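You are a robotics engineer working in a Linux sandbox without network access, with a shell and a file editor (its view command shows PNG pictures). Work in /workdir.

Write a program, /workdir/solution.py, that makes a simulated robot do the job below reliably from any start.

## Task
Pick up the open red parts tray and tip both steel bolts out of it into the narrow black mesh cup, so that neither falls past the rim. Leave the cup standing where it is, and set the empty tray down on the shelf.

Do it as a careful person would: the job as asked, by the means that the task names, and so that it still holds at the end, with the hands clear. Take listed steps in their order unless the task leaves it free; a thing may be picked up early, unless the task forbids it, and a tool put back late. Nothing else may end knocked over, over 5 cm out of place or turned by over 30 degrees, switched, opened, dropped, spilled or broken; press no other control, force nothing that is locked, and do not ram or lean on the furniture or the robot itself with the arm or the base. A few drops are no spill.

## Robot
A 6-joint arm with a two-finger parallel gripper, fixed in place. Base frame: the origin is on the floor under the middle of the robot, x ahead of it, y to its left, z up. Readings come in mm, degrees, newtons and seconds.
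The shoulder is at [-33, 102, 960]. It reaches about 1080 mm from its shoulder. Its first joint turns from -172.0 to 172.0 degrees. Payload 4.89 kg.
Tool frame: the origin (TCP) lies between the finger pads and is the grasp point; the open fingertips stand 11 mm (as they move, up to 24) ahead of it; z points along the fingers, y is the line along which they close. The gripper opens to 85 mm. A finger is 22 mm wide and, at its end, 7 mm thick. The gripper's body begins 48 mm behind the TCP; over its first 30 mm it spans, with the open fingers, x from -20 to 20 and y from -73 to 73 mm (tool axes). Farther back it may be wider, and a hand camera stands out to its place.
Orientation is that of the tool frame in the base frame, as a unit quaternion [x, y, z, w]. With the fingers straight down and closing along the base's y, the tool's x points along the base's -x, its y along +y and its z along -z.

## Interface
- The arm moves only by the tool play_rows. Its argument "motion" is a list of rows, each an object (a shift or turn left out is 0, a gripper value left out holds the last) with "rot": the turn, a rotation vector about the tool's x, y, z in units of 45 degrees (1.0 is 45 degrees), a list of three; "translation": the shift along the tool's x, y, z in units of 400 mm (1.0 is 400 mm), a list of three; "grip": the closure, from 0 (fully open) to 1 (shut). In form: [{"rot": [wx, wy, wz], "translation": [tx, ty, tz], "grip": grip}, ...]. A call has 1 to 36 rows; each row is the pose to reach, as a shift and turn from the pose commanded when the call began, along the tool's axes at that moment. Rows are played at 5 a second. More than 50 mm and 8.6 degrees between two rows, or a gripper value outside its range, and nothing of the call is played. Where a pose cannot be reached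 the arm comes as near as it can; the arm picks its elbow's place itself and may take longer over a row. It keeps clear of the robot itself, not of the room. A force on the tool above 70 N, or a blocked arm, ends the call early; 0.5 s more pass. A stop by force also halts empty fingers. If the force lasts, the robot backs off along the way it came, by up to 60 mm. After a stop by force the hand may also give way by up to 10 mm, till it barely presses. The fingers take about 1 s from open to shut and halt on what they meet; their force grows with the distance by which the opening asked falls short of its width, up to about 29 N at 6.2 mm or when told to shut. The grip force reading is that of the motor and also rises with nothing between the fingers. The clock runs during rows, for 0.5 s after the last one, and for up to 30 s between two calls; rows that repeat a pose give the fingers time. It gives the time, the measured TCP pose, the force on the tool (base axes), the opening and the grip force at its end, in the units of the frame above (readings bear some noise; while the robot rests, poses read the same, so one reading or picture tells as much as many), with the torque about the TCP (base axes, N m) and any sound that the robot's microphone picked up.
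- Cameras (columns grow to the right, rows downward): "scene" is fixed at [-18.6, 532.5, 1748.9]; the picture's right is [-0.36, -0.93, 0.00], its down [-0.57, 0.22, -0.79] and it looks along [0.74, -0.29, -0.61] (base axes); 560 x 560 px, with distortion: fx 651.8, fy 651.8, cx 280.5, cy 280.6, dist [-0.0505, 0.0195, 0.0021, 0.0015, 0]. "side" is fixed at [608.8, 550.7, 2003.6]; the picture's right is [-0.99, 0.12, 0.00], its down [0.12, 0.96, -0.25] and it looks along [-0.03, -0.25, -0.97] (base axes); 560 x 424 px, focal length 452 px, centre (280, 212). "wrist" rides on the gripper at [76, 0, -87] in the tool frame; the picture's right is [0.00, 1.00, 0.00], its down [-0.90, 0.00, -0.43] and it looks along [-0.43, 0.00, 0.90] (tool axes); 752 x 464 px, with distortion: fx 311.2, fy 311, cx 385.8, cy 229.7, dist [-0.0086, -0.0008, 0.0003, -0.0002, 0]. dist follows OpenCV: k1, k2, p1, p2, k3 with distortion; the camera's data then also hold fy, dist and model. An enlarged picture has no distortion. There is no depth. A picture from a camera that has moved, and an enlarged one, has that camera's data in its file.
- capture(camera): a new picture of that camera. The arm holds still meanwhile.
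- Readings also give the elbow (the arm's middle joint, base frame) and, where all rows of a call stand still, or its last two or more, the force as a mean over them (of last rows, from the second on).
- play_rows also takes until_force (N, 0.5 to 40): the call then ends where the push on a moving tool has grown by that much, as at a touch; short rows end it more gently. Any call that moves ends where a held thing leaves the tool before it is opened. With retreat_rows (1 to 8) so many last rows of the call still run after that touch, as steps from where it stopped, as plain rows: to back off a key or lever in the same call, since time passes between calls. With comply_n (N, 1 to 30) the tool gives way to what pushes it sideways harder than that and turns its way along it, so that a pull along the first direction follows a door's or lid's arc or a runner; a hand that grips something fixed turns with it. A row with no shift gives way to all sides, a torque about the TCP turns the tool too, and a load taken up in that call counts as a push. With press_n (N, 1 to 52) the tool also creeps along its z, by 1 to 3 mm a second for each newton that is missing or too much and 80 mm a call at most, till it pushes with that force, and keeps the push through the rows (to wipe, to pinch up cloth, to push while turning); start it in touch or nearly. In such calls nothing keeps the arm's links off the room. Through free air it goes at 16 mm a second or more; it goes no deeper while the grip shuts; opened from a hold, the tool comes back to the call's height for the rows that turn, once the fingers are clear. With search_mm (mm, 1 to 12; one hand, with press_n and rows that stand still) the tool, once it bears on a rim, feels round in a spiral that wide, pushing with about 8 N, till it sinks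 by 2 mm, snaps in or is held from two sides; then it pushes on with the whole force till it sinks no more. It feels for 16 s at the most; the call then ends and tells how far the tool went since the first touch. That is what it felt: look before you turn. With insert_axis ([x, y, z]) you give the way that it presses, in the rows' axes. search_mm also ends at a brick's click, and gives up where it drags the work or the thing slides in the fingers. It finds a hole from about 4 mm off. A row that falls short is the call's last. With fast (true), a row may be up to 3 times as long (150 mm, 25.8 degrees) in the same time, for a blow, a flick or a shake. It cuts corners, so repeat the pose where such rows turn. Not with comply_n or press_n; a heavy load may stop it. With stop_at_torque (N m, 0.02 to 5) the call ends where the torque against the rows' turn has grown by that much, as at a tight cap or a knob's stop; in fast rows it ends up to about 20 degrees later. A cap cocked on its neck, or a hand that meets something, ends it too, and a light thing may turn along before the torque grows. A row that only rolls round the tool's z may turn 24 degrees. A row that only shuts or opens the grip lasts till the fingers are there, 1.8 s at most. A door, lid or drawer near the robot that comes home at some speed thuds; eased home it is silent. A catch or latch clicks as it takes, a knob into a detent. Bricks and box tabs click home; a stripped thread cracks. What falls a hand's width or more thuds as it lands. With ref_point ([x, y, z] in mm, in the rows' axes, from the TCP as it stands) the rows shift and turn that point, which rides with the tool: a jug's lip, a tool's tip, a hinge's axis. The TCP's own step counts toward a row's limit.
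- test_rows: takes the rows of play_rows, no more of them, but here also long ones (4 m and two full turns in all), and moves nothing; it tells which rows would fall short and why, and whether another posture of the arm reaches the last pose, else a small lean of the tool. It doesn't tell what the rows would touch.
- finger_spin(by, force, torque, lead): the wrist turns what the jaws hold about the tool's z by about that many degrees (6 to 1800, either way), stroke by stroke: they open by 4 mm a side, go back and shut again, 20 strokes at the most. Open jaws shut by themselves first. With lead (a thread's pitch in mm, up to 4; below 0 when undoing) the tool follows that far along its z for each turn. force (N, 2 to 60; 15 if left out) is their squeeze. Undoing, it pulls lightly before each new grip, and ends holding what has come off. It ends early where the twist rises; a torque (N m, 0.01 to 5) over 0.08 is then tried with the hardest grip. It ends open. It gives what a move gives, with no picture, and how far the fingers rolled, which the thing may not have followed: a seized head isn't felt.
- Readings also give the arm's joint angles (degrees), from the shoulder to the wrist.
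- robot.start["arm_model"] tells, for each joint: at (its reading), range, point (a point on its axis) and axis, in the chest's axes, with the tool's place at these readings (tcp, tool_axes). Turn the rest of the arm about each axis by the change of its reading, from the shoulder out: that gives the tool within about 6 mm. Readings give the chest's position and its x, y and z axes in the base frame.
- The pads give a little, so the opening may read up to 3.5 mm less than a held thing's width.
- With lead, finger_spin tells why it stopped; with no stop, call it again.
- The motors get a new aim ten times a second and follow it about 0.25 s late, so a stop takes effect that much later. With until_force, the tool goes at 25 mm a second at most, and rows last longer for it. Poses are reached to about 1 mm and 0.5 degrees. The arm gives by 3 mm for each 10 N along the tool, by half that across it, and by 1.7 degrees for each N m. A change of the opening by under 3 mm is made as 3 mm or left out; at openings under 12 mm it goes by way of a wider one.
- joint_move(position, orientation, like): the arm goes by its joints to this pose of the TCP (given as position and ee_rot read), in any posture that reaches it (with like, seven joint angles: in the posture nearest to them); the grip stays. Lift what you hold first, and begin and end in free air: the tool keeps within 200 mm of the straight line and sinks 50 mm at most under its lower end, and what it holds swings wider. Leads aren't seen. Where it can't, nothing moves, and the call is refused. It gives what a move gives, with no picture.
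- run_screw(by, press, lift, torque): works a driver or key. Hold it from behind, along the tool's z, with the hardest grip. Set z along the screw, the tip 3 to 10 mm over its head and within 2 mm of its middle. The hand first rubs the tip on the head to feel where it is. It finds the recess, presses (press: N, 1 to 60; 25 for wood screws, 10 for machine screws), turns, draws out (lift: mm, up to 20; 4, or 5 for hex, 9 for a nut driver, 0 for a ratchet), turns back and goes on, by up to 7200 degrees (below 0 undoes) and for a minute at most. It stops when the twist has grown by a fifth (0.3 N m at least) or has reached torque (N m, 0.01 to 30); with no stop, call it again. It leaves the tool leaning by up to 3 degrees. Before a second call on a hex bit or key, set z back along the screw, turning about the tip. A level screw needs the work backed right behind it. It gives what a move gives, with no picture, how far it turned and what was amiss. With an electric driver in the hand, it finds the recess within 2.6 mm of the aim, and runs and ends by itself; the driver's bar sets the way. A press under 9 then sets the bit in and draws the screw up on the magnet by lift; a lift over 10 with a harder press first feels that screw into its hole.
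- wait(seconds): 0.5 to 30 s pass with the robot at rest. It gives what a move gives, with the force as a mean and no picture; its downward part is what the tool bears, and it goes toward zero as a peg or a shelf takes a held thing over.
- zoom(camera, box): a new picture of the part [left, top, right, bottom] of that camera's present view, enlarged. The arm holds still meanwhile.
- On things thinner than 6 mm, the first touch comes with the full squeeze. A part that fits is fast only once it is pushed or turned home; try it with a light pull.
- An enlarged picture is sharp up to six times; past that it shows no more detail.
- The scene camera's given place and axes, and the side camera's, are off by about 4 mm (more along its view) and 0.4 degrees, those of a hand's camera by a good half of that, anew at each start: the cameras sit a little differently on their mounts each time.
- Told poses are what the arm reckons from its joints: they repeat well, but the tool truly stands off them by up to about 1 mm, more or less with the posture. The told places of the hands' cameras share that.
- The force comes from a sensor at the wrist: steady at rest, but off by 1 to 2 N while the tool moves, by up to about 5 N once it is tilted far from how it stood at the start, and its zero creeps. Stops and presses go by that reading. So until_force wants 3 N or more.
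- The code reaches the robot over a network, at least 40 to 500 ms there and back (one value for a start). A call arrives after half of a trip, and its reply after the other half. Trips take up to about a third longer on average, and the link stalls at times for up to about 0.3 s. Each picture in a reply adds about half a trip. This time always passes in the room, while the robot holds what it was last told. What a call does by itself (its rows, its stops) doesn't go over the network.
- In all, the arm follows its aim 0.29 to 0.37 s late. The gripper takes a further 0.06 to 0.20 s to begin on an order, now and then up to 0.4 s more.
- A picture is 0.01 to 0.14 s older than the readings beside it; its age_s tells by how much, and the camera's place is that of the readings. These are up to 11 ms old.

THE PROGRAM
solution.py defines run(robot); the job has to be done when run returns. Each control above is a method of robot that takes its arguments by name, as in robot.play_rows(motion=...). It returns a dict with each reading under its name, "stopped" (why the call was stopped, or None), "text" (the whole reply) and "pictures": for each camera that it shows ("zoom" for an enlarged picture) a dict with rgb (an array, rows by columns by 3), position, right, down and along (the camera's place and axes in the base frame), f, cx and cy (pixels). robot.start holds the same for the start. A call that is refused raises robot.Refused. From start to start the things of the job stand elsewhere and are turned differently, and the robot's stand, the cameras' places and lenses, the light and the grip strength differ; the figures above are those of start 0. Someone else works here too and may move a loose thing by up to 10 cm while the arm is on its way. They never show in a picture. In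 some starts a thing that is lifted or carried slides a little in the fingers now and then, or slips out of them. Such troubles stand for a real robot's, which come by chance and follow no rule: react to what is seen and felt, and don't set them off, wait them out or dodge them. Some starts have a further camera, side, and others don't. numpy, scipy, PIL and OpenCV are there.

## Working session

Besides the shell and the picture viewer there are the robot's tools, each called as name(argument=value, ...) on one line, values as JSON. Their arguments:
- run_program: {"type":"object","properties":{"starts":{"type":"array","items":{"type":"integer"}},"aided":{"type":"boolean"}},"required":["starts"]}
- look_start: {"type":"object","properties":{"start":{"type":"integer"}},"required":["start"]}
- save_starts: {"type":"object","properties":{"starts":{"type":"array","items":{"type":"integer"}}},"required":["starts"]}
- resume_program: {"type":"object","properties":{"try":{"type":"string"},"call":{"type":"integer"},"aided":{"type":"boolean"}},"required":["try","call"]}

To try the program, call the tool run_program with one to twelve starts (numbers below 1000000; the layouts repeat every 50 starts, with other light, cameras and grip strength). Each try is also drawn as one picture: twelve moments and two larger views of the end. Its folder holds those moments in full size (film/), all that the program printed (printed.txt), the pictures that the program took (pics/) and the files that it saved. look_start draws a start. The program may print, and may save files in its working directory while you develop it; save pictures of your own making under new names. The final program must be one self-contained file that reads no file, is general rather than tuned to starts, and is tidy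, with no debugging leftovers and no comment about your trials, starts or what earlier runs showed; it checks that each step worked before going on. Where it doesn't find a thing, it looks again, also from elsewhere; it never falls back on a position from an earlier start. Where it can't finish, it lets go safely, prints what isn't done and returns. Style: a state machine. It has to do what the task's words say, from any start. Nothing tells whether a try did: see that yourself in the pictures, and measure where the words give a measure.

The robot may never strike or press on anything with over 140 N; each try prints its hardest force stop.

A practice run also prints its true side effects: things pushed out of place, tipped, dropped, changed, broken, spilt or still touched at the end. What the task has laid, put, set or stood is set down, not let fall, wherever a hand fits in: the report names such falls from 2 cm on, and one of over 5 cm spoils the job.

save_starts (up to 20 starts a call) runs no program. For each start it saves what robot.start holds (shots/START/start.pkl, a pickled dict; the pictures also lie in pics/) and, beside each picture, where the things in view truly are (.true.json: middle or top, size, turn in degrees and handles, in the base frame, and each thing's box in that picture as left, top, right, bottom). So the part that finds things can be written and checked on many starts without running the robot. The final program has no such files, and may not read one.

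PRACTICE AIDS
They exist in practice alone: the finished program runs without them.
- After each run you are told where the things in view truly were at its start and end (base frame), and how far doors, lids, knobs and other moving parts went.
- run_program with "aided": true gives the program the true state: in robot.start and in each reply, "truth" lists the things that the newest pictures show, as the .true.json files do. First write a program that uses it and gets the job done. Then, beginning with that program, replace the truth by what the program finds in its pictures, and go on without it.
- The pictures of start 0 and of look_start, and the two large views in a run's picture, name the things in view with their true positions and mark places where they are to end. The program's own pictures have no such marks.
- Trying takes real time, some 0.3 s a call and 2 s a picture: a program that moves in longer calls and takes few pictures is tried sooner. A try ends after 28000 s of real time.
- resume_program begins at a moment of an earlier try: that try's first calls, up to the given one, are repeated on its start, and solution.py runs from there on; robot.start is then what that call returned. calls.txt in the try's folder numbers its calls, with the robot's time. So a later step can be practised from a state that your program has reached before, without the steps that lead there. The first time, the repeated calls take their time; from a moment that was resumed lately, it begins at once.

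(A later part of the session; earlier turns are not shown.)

run_program(starts=[1], aided=true)

```text
start 1: the program ran to its end; ended at 8 s after 14 calls; force stops 0; side effects: none; picture: runs/002_start1/film.png
truly, at the start (base frame, mm): red parts tray middle [714.0, 323.0, 944.0], turned 51.0 degrees; pen pot middle [771.0, 204.0, 967.0], turned 6.0 degrees; medium hex bolt middle [713.0, 324.0, 929.0], turned 48.0 degrees; short hex bolt middle [739.0, 345.0, 929.0], turned -135.0 degrees
truly, at the end (base frame, mm): red parts tray middle [714.0, 323.0, 944.0], turned 51.0 degrees; pen pot middle [771.0, 204.0, 967.0], turned 6.0 degrees; medium hex bolt middle [713.0, 324.0, 929.0], turned 48.0 degrees; short hex bolt middle [739.0, 345.0, 929.0], turned -135.0 degrees; pliers middle [1006.0, 157.0, 926.0], turned -45.0 degrees; hand wheel middle [559.0, 219.0, 835.0], turned to 0.0 degrees (shut 0.0, open 360.0); tape measure middle [1060.0, 0.0, 951.0], turned -45.0 degrees
truly, parts that move: hand wheel turns from 0 (shut) to 360 (open) degrees: 0 at the start, 0 to 0 on the way, 0 at the end; bit case snap lid turns from 0 (shut) to 100 (open) degrees: -0 at the start, -0 to -0 on the way, -0 at the end
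'force', 'torque', 'width', 'finger_force', 'joint angles', 'elbow', "joints allow a turn about the tool's z of", 'chest position', 'chest axes', 'truth', 'pictures']
{'stopped': None, 'text': 'would fall short: row 1 (row 1: joint 3 at its end (1 is at the shoulder); short by 680.0 mm and 0.0 degrees; no clear posture reaches the last pose from here)', 'would fall short': 'row 1 (row 1: joint 3 at its end (1 is at the shoulder); short by 680.0 mm and 0.0 degrees; no clear posture reaches the last pose from here)', 'truth': [{'name': 'red parts tray', 'centre': [714.0, 323.0, 944.0], 'size': [115.0, 85.0, 52.0], 'yaw': 51.0, 'tilt': 0, 'foot_top_z': [918.0, 970.0]}, {'name': 'pen pot', 'centre': [771.0, 204.0, 967.0], 'size': [80.0, 80.0, 98.0], 'yaw': 6.0, 'tilt': 0, 'foot_top_z': [918.0, 1016.0]}, {'name': 'medium hex bolt', 'centre': [713.0, 324.0, 929.0], 'size': [19.0, 19.0, 51.0], 'yaw': 48.0, 'tilt': 96, 'foot_top_z': [918.0, 941.0]}, {'name': 'short hex bolt', 'centre': [739.0, 345.0, 929.0], 'size': [19.0, 19.0, 47.0], 'yaw': -135.0, 'tilt': 96, 'foot_top_z': [918.0, 941.0]}, {'name': 'rivet set box', 'centre': [602.0, 607.0, 1018.0], 'size': [250.0, 50.0, 200.0], 'yaw': -45.0, 'tilt': 0, 'foot_top_z': [918.0, 1118.0]}, {'name': 'hand wheel', 'centre': [559.0, 219.0, 835.0], 'handles': [[559.0, 219.0, 899.0]], 'moves': 'turns', 'axis': [0.71, -0.71, 0.0], 'pivot': [559.0, 219.0, 835.0], 'now': 0.0, 'shut_open': [0.0, 360.0]}, {'name': 'pliers', 'centre': [1006.0, 157.0, 926.0], 'size': [173.0, 40.0, 16.0], 'yaw': -45.0, 'tilt': 1, 'foot_top_z': [916.0, 935.0], 'handles': [[983.0, 191.0, 925.0]]}, {'name': 'bit case snap lid', 'centre': [494.0, 615.0, 969.0], 'handles': [[468.0, 589.0, 958.0]], 'moves': 'turns', 'axis': [-0.71, 0.71, 0.0], 'pivot': [521.0, 642.0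, 963.0], 'now': -0.0, 'shut_open': [0.0, 100.0]}, {'name': 'short hammer', 'centre': [458.0, 518.0, 935.0], 'size': [154.0, 96.0, 34.0], 'yaw': -45.0, 'tilt': 0, 'foot_top_z': [918.0, 952.0]}, {'name': 'red bit case', 'centre': [496.0, 617.0, 941.0], 'size': [110.0, 75.0, 46.0], 'yaw': -45.0, 'tilt': 0, 'foot_top_z': [918.0, 964.0]}], 'pictures': {}}
t: 7.4
position: [740.9, 183.7, 1120.2]
ee_rot: [0.0, 1.0, 0.002, 0.001]
force: [0.1, 0.2, -0.2]
torque: [-0.05, 0.01, -0.01]
width: 85.1
finger_force: 0.1
joint angles: [4.1, 28.2, 0.0, 57.7, 86.0, 89.8, 4.1]
elbow: [259.9, 20.9, 1334.0]
chest position: [-0.1, -0.2, 959.9]
chest axes: [[1.0, -0.0001, 0.0], [0.0001, 1.0, 0.0], [0.0, 0.0, 1.0]]
```

```bash
cd /workdir; ls -R runs/002_start1; cat runs/002_start1/printed.txt | cut -c1-900; cat runs/002_start1/calls.txt
```

```text
runs/002_start1:
calls.txt
film
film.png
pics
printed.txt
solution.py

runs/002_start1/film:
00_0s.png
01_0s.png
02_0s.png
03_6s.png
04_6s.png
05_6s.png
06_6s.png
07_6s.png
08_6s.png
09_8s.png
10_8s.png
11_8s.png

runs/002_start1/pics:
000_scene.json
000_scene.png
000_side.json
000_side.png
000_wrist.json
000_wrist.png
001_zoom.json
001_zoom.png
002_zoom.json
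002_zoom.png
003_zoom.json
003_zoom.png
004_zoom.json
004_zoom.png
006_wrist.json
006_wrist.png
008_wrist.json
008_wrist.png
009_zoom.json
009_zoom.png
014_wrist.json
014_wrist.png
015_zoom.json
015_zoom.png
[{'name': 'red parts tray', 'centre': [714.0, 323.0, 944.0], 'size': [115.0, 85.0, 52.0], 'yaw': 51.0, 'tilt': 0, 'foot_top_z': [918.0, 970.0]}, {'name': 'pen pot', 'centre': [771.0, 204.0, 967.0], 'size': [80.0, 80.0, 98.0], 'yaw': 6.0, 'tilt': 0, 'foot_top_z': [918.0, 1016.0]}, {'name': 'medium hex bolt', 'centre': [713.0, 324.0, 929.0], 'size': [19.0, 19.0, 51.0], 'yaw': 48.0, 'tilt': 96, 'foot_top_z': [918.0, 941.0]}, {'name': 'short hex bolt', 'centre': [739.0, 345.0, 929.0], 'size': [19.0, 19.0, 47.0], 'yaw': -135.0, 'tilt': 96, 'foot_top_z': [918.0, 941.0]}]
{'position': array([1083.9, -499.7, 1929.3]), 'right': array([0.8066, 0.591 , 0.    ]), 'down': array([ 0.4051, -0.5529, -0.7281]), 'along': array([-0.4304,  0.5873, -0.6854]), 'f': 3921.7, 'cx': -276.7, 'cy': -52.4, 'age_s': 0.039, 'rgb': (560, 560, 3)}
{'position': array([1083.9, -499.7, 1929.3]), 'right': array([0.8066, 0.591 , 0.    ]), 'down': array([ 0.4051, -0.5529, -0.7281]), 'along': array([-0.4304,  0.5873, -0.6854]), 'f': 3915.5, 'cx': -248.1, 'cy': -320.2, 'age_s': 0.027, 'rgb': (560, 560, 3)}
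{'position': array([ 682.4,  200.2, 1934.9]), 'right': array([-0.3976,  0.9176,  0.    ]), 'down': array([ 0.9118,  0.3951, -0.1116]), 'along': array([-0.1024, -0.0444, -0.9938]), 'f': 2469.7, 'cx': 29.8, 'cy': -262.9, 'age_s': 0.042, 'rgb': (424, 560, 3)}
{'position': array([ 682.4,  200.2, 1934.9]), 'right': array([-0.3976,  0.9176,  0.    ]), 'down': array([ 0.9118,  0.3951, -0.1116]), 'along': array([-0.1024, -0.0444, -0.9938]), 'f': 2469.7, 'cx': 364.8, 'cy': -279.8, 'age_s': 0.029, 'rgb': (424, 560, 3)}
4.24 times; it has an f, cx and cy of its own
t: 2.7
position: [693.8, 303.3, 1199.9]
ee_rot: [0.0, 1.0, -0.002, 0.0]
force: [-0.2, -0.1, -0.2]
torque: [0.02, -0.05, 0.0]
width: 85.1
finger_force: 0.1
joint angles: [14.6, 30.5, 0.0, 42.3, 72.7, 90.2, 14.6]
elbow: [266.9, 61.0, 1326.0]
chest position: [-0.1, -0.1, 959.9]
chest axes: [[1.0, 0.0003, 0.0], [-0.0003, 1.0, 0.0], [0.0, 0.0, 1.0]]
t: 4.4
position: [703.7, 323.0, 1060.0]
ee_rot: [0.0, 1.0, 0.0, 0.0]
force: [0.2, -0.1, 0.4]
torque: [0.03, 0.03, 0.02]
width: 85.1
finger_force: 0.1
joint angles: [15.9, 30.6, 0.0, 62.8, 93.4, 90.0, 15.9]
elbow: [265.9, 66.0, 1326.1]
chest position: [-0.1, -0.2, 959.9]
chest axes: [[1.0, 0.0, 0.0], [0.0, 1.0, 0.0], [0.0, 0.0, 1.0]]
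{'position': array([ 628. ,  322.2, 1147.3]), 'right': array([-0.e+00,  1.e+00, -1.e-04]), 'down': array([9.027e-01, 1.000e-04, 4.304e-01]), 'along': array([ 4.304e-01, -1.000e-04, -9.027e-01]), 'f': 547.0, 'cx': 373.7, 'cy': 255.5, 'age_s': 0.021, 'rgb': (459, 752, 3)}
t: 5.9
position: [703.9, 323.2, 1099.6]
ee_rot: [0.0, 1.0, 0.0, 0.001]
force: [0.0, -0.1, 0.3]
torque: [0.02, 0.01, -0.01]
width: 85.1
finger_force: 0.1
joint angles: [15.9, 30.5, 0.0, 57.3, 87.9, 90.0, 15.9]
elbow: [265.0, 65.8, 1326.0]
joints allow a turn about the tool's z of: [160.0, -190.0]
chest position: [-0.1, -0.2, 959.9]
chest axes: [[1.0, 0.0, 0.0], [0.0, 1.0, 0.0], [0.0, 0.0, 1.0]] [] ['stopped', 'text', 't', 'position', 'ee_rot', 'force', 'torque', 'width', 'finger_force', 'joint angles', 'elbow', "joints allow a turn about the tool's z of", 'chest position', 'chest axes', 'truth', 'pictures']
{'stopped': None, 'text': 'would fall short: row 1 (row 1: joint 3 at its end (1 is at the shoulder); short by 680.0 mm and 0.0 degrees; no clear posture reaches the last pose from here)', 'would fall short': 'row 1 (row 1: joint 3 at its end (1 is at the shoulder); short by 680.0 mm and 0.0 degrees; no clear posture reaches the last pose from here)', 'truth': [{'name': 'red parts tray', 'centre': [714.0, 323.0, 944.0], 'size': [115.0, 85.0, 52.0], 'yaw': 51.0, 'tilt': 0, 'foot_top_z': [918.0, 970.0]}, {'name': 'pen pot', 'centre': [771.0, 204.0, 967.0], 'size': [80.0, 80.0, 98.0], 'yaw': 6.0, 'tilt': 0, 'foot_top_z': [918.0, 1016.0]}, {'name': 'medium hex bolt', 'centre': [713.0, 324.0, 929.0], 'size': [19.0, 19.0, 51.0], 'yaw': 48.0, 'tilt': 96, 'foot_top_z': [918.0, 941.0]}, {'name': 'short hex bolt', 'centre': [739.0, 345.0, 929.0], 'size': [19.0, 19.0, 47.0], 'yaw': -135.0, 'tilt': 
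t: 7.4
position: [740.9, 183.7, 1120.2]
ee_rot: [0.0, 1.0, 0.002, 0.001]
force: [0.1, 0.2, -0.2]
torque: [-0.05, 0.01, -0.01]
width: 85.1
finger_force: 0.1
joint angles: [4.1, 28.2, 0.0, 57.7, 86.0, 89.8, 4.1]
elbow: [259.9, 20.9, 1334.0]
chest position: [-0.1, -0.2, 959.9]
chest axes: [[1.0, -0.0001, 0.0], [0.0001, 1.0, 0.0], [0.0, 0.0, 1.0]]
1 0.1 s zoom
2 0.3 s zoom
3 0.6 s zoom
4 0.8 s zoom
5 2.7 s joint_move
6 2.9 s capture
7 4.4 s joint_move
8 4.6 s capture
9 4.8 s zoom
10 5.9 s play_rows
11 6.1 s test_rows
12 7.4 s joint_move
13 7.5 s capture
14 7.8 s zoom
```

View /workdir/runs/002_start1/film.png

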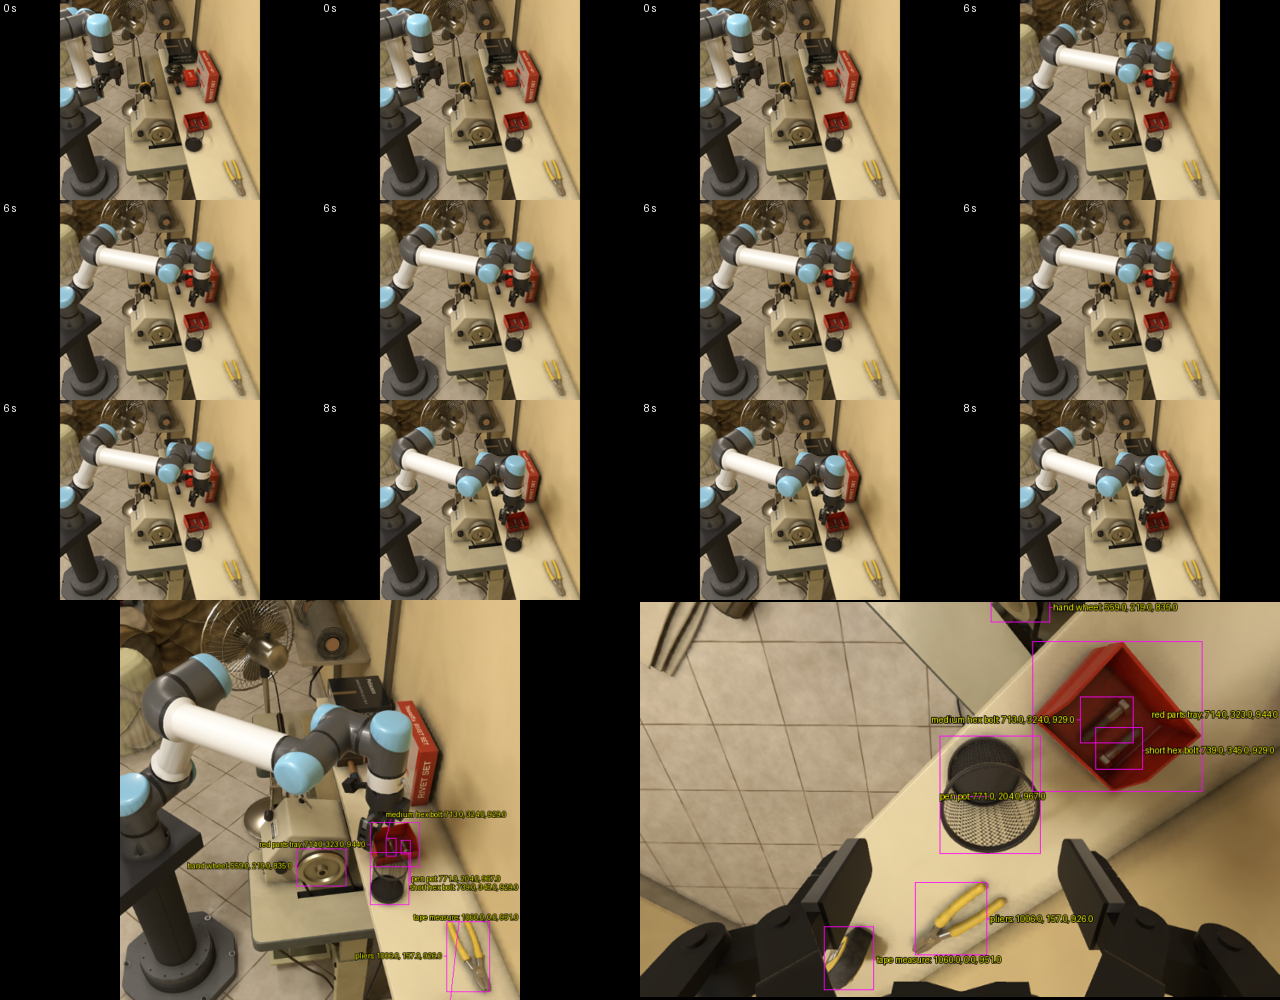

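```bash
cd /workdir; cat > /tmp/tile.py <<'E'
import sys, cv2, numpy as np
out=sys.argv[1]; nc=int(sys.argv[2]); H=int(sys.argv[3]); fs=sys.argv[4:]
ims=[]
for f in fs:
    im=cv2.imread(f); s=H/im.shape[0]; im=cv2.resize(im,None,fx=s,fy=s,interpolation=cv2.INTER_AREA if s<1 else cv2.INTER_CUBIC)[:H]
    cv2.putText(im,'/'.join(f.replace('/pics','').split('/')[-2:])[:-4],(3,14),0,0.45,(255,0,255),1); ims.append(im)
W=max(i.shape[1] for i in ims)
ims=[cv2.copyMakeBorder(i,0,H-i.shape[0],0,W-i.shape[1],0) for i in ims]
while len(ims)%nc: ims.append(ims[0]*0)
cv2.imwrite(out,np.vstack([np.hstack(ims[k:k+nc]) for k in range(0,len(ims),nc)]))
E
P=runs/002_start1/pics; python3 /tmp/tile.py /tmp/t.png 2 460 $P/001_zoom.png $P/002_zoom.png $P/006_wrist.png $P/008_wrist.png $P/009_zoom.png $P/015_zoom.png
```

```text
(no output)
```

View /tmp/t.png

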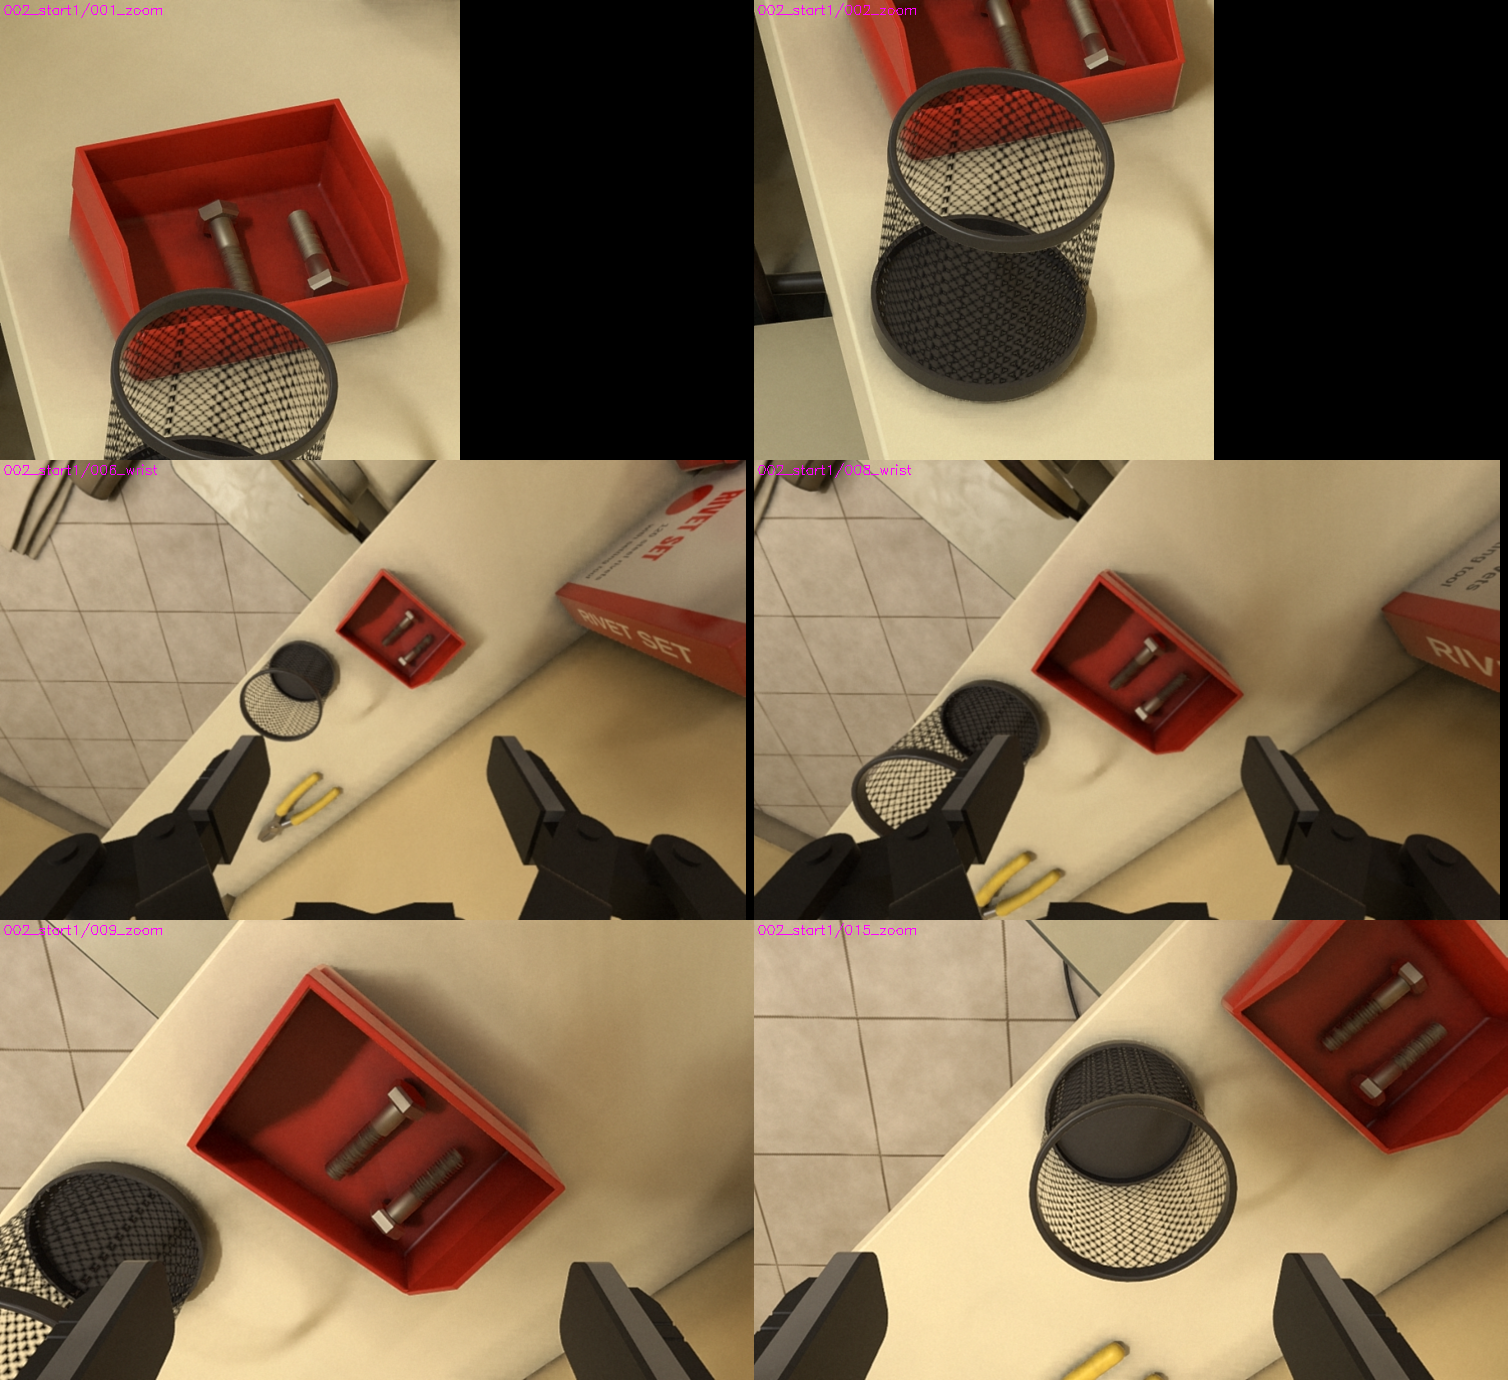

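```bash
cd /workdir; which gcc g++ cc clang; python3 -m pip list 2>/dev/null | head -40; python3 --version; free -g
cat > solution.py <<'E'
import numpy as np, pickle
from scipy.spatial.transform import Rotation as Rot
def proj(p,X):
    d=np.asarray(X,float)-p['position']; z=d@p['along']
    return np.array([p['cx']+p['f']*(d@p['right'])/z,p['cy']+p['f']*(d@p['down'])/z])
def run(robot):
    T={t['name']:t for t in robot.start['truth']}
    tray=np.array(T['red parts tray']['centre']); cup=np.array(T['pen pot']['centre'])
    out=[]
    def z(cam,p,X,h):
        u=proj(p,X); H,W=p['rgb'].shape[:2]
        hh=h*H/W
        r=robot.zoom(camera=cam,box=[int(u[0]-h),int(u[1]-hh),int(u[0]+h),int(u[1]+hh)])
        out.append(r['pictures']['zoom'])
    for X in (tray,cup):
        z('scene',robot.start['pictures']['scene'],X,48)
    r=robot.joint_move(position=[tray[0]-60,tray[1]-60,1200],orientation=[0,1,0,0])
    r=robot.capture(camera='wrist'); out.append(r['pictures']['wrist'])
    print([(t['name'],t['centre'],t.get('yaw'),t.get('size')) for t in r['truth']])
    for az,lean in ((45,35),(-20,20),(110,10),(45,-20)):
        R=Rot.from_euler('z',az,degrees=True)*Rot.from_euler('y',-lean,degrees=True)*Rot.from_quat([0,1,0,0])
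        M=R.as_matrix(); cam=tray-250*(M@[-0.43,0,0.9]); P=cam-M@[76,0,-87]
        try:
            r=robot.joint_move(position=P.tolist(),orientation=R.as_quat().tolist())
        except robot.Refused as e:
            print(e); continue
        r=robot.capture(camera='wrist'); out.append(r['pictures']['wrist'])
        z('wrist',r['pictures']['wrist'],tray,130)
    pickle.dump(out,open('views.pkl','wb'))
E
```

```text
Python 3.13.15
               total        used        free      shared  buff/cache   available
Mem:               3           0           3           0           0           3
Swap:              0           0           0which: no gcc in (/usr/local/sbin:/usr/local/bin:/usr/sbin:/usr/bin:/sbin:/bin)
which: no g++ in (/usr/local/sbin:/usr/local/bin:/usr/sbin:/usr/bin:/sbin:/bin)
which: no cc in (/usr/local/sbin:/usr/local/bin:/usr/sbin:/usr/bin:/sbin:/bin)
which: no clang in (/usr/local/sbin:/usr/local/bin:/usr/sbin:/usr/bin:/sbin:/bin)
```

run_program(starts=[2,9], aided=true)

```text
start 2: the program ran to its end; ended at 18 s after 16 calls; force stops 0; side effects: none; picture: runs/003_start2/film.png
truly, at the start (base frame, mm): red parts tray middle [628.0, 369.0, 944.0], turned 7.0 degrees; pen pot middle [827.0, 183.0, 967.0], turned 137.0 degrees; medium hex bolt middle [628.0, 371.0, 929.0], turned 4.0 degrees; short hex bolt middle [661.0, 368.0, 929.0], turned -180.0 degrees
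truly, at the end (base frame, mm): red parts tray middle [628.0, 369.0, 944.0], turned 7.0 degrees; pen pot middle [827.0, 183.0, 967.0], turned 137.0 degrees; medium hex bolt middle [628.0, 371.0, 929.0], turned 4.0 degrees; short hex bolt middle [661.0, 368.0, 929.0], turned -180.0 degrees; rivet set box middle [602.0, 607.0, 1018.0], turned -45.0 degrees; bit case snap lid middle [494.0, 615.0, 969.0], turned to -0.0 degrees (shut 0.0, open 100.0); short hammer middle [458.0, 518.0, 935.0], turned -45.0 degrees; hand wheel middle [559.0, 219.0, 835.0], turned to 0.0 degrees (shut 0.0, open 360.0); red bit case middle [496.0, 617.0, 941.0], turned -45.0 degrees; long measuring tape middle [353.0, 644.0, 950.0], turned 35.0 degrees; pliers middle [1006.0, 157.0, 926.0], turned -45.0 degrees
truly, parts that move: hand wheel turns from 0 (shut) to 360 (open) degrees: 0 at the start, 0 to 0 on the way, 0 at the end; bit case snap lid turns from 0 (shut) to 100 (open) degrees: -0 at the start, -0 to -0 on the way, -0 at the end
[('red parts tray', [628.0, 369.0, 944.0], 7.0, [115.0, 85.0, 52.0]), ('pen pot', [827.0, 183.0, 967.0], 137.0, [80.0, 80.0, 98.0]), ('medium hex bolt', [628.0, 371.0, 929.0], 4.0, [19.0, 19.0, 51.0]), ('short hex bolt', [661.0, 368.0, 929.0], -180.0, [19.0, 19.0, 47.0]), ('rivet set box', [602.0, 607.0, 1018.0], -45.0, [250.0, 50.0, 200.0]), ('hand wheel', [559.0, 219.0, 835.0], None, None), ('short hammer', [458.0, 518.0, 935.0], -45.0, [154.0, 96.0, 34.0]), ('bit case snap lid', [494.0, 615.0, 969.0], None, None), ('red bit case', [496.0, 617.0, 941.0], -45.0, [110.0, 75.0, 46.0])]

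start 9: the program ran to its end; ended at 16 s after 16 calls; force stops 0; side effects: none; picture: runs/003_start9/film.png
truly, at the start (base frame, mm): red parts tray middle [665.0, 362.0, 944.0], turned -113.0 degrees; pen pot middle [853.0, 133.0, 967.0], turned 55.0 degrees; medium hex bolt middle [667.0, 361.0, 929.0], turned -116.0 degrees; short hex bolt middle [647.0, 333.0, 929.0], turned 60.0 degrees
truly, at the end (base frame, mm): red parts tray middle [665.0, 362.0, 944.0], turned -113.0 degrees; pen pot middle [853.0, 133.0, 967.0], turned 55.0 degrees; medium hex bolt middle [667.0, 361.0, 929.0], turned -116.0 degrees; short hex bolt middle [647.0, 333.0, 929.0], turned 60.0 degrees; rivet set box middle [602.0, 607.0, 1018.0], turned -45.0 degrees; hand wheel middle [559.0, 219.0, 835.0], turned to 0.0 degrees (shut 0.0, open 360.0); bit case snap lid middle [494.0, 615.0, 969.0], turned to -0.0 degrees (shut 0.0, open 100.0); short hammer middle [458.0, 518.0, 935.0], turned -45.0 degrees; red bit case middle [496.0, 617.0, 941.0], turned -45.0 degrees; pliers middle [1006.0, 157.0, 926.0], turned -45.0 degrees; long measuring tape middle [353.0, 644.0, 950.0], turned 35.0 degrees
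truly, parts that move: hand wheel turns from 0 (shut) to 360 (open) degrees: 0 at the start, 0 to 0 on the way, 0 at the end; bit case snap lid turns from 0 (shut) to 100 (open) degrees: -0 at the start, -0 to -0 on the way, -0 at the end
[('red parts tray', [665.0, 362.0, 944.0], -113.0, [115.0, 85.0, 52.0]), ('pen pot', [853.0, 133.0, 967.0], 55.0, [80.0, 80.0, 98.0]), ('medium hex bolt', [667.0, 361.0, 929.0], -116.0, [19.0, 19.0, 51.0]), ('short hex bolt', [647.0, 333.0, 929.0], 60.0, [19.0, 19.0, 47.0]), ('rivet set box', [602.0, 607.0, 1018.0], -45.0, [250.0, 50.0, 200.0]), ('hand wheel', [559.0, 219.0, 835.0], None, None), ('short hammer', [458.0, 518.0, 935.0], -45.0, [154.0, 96.0, 34.0]), ('bit case snap lid', [494.0, 615.0, 969.0], None, None), ('red bit case', [496.0, 617.0, 941.0], -45.0, [110.0, 75.0, 46.0])]
```

```bash
cd /workdir; ls runs/003_start2 runs/003_start2/pics/*.png; python3 /tmp/tile.py /tmp/t.png 2 460 $(ls runs/003_start2/pics/*zoom.png | tail -4) $(ls runs/003_start9/pics/*zoom.png | tail -4)
cat > /tmp/ortho.py <<'E'
import pickle, numpy as np, cv2
def proj(p,X):
    d=X-p['position']; z=d@p['along']; x=d@p['right']/z; y=d@p['down']/z
    if 'dist' in p:
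        k1,k2,p1,p2,k3=p['dist']; r=x*x+y*y; g=1+k1*r+k2*r*r
        x,y=x*g+2*p1*x*y+p2*(r+2*x*x), y*g+p1*(r+2*y*y)+2*p2*x*y
    return np.stack([p['cx']+p['f']*x,p['cy']+p.get('fy',p['f'])*y],-1)
a,s=np.meshgrid(np.arange(-700,900,2.),np.arange(1050,400,-2.))
X=np.stack([(a+s)*.7071,(s-a)*.7071,a*0+918],-1)
ims=[]
for i in [0,1,2,4,5,6,8,12,16,18,19,11]:
    st=pickle.load(open(f'shots/{i}/start.pkl','rb')); p=st['pictures']['side']
    u=proj(p,X).astype(np.float32); im=cv2.remap(p['rgb'][...,::-1].copy(),u[...,0],u[...,1],cv2.INTER_LINEAR)
    for v in (600,700,800,900,1000): cv2.line(im,(0,(1050-v)//2),(800,(1050-v)//2),(255,0,0),1); cv2.putText(im,str(v),(0,(1050-v)//2),0,.4,(255,0,255))
    cv2.line(im,(350,0),(350,400),(255,0,0),1); cv2.putText(im,str(i),(700,30),0,1,(255,0,255),2)
    ims.append(im)
cv2.imwrite('/tmp/o.png',np.vstack([np.hstack(ims[k:k+2]) for k in range(0,12,2)]))
E
python3 /tmp/ortho.py
```

```text
runs/003_start2/pics/000_scene.png
runs/003_start2/pics/000_side.png
runs/003_start2/pics/000_wrist.png
runs/003_start2/pics/001_zoom.png
runs/003_start2/pics/002_zoom.png
runs/003_start2/pics/004_wrist.png
runs/003_start2/pics/007_wrist.png
runs/003_start2/pics/008_zoom.png
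runs/003_start2/pics/010_wrist.png
runs/003_start2/pics/011_zoom.png
runs/003_start2/pics/014_wrist.png
runs/003_start2/pics/015_zoom.png
runs/003_start2/pics/017_wrist.png
runs/003_start2/pics/018_zoom.png

runs/003_start2:
calls.txt
film
film.png
pics
printed.txt
solution.py
views.pkl
```

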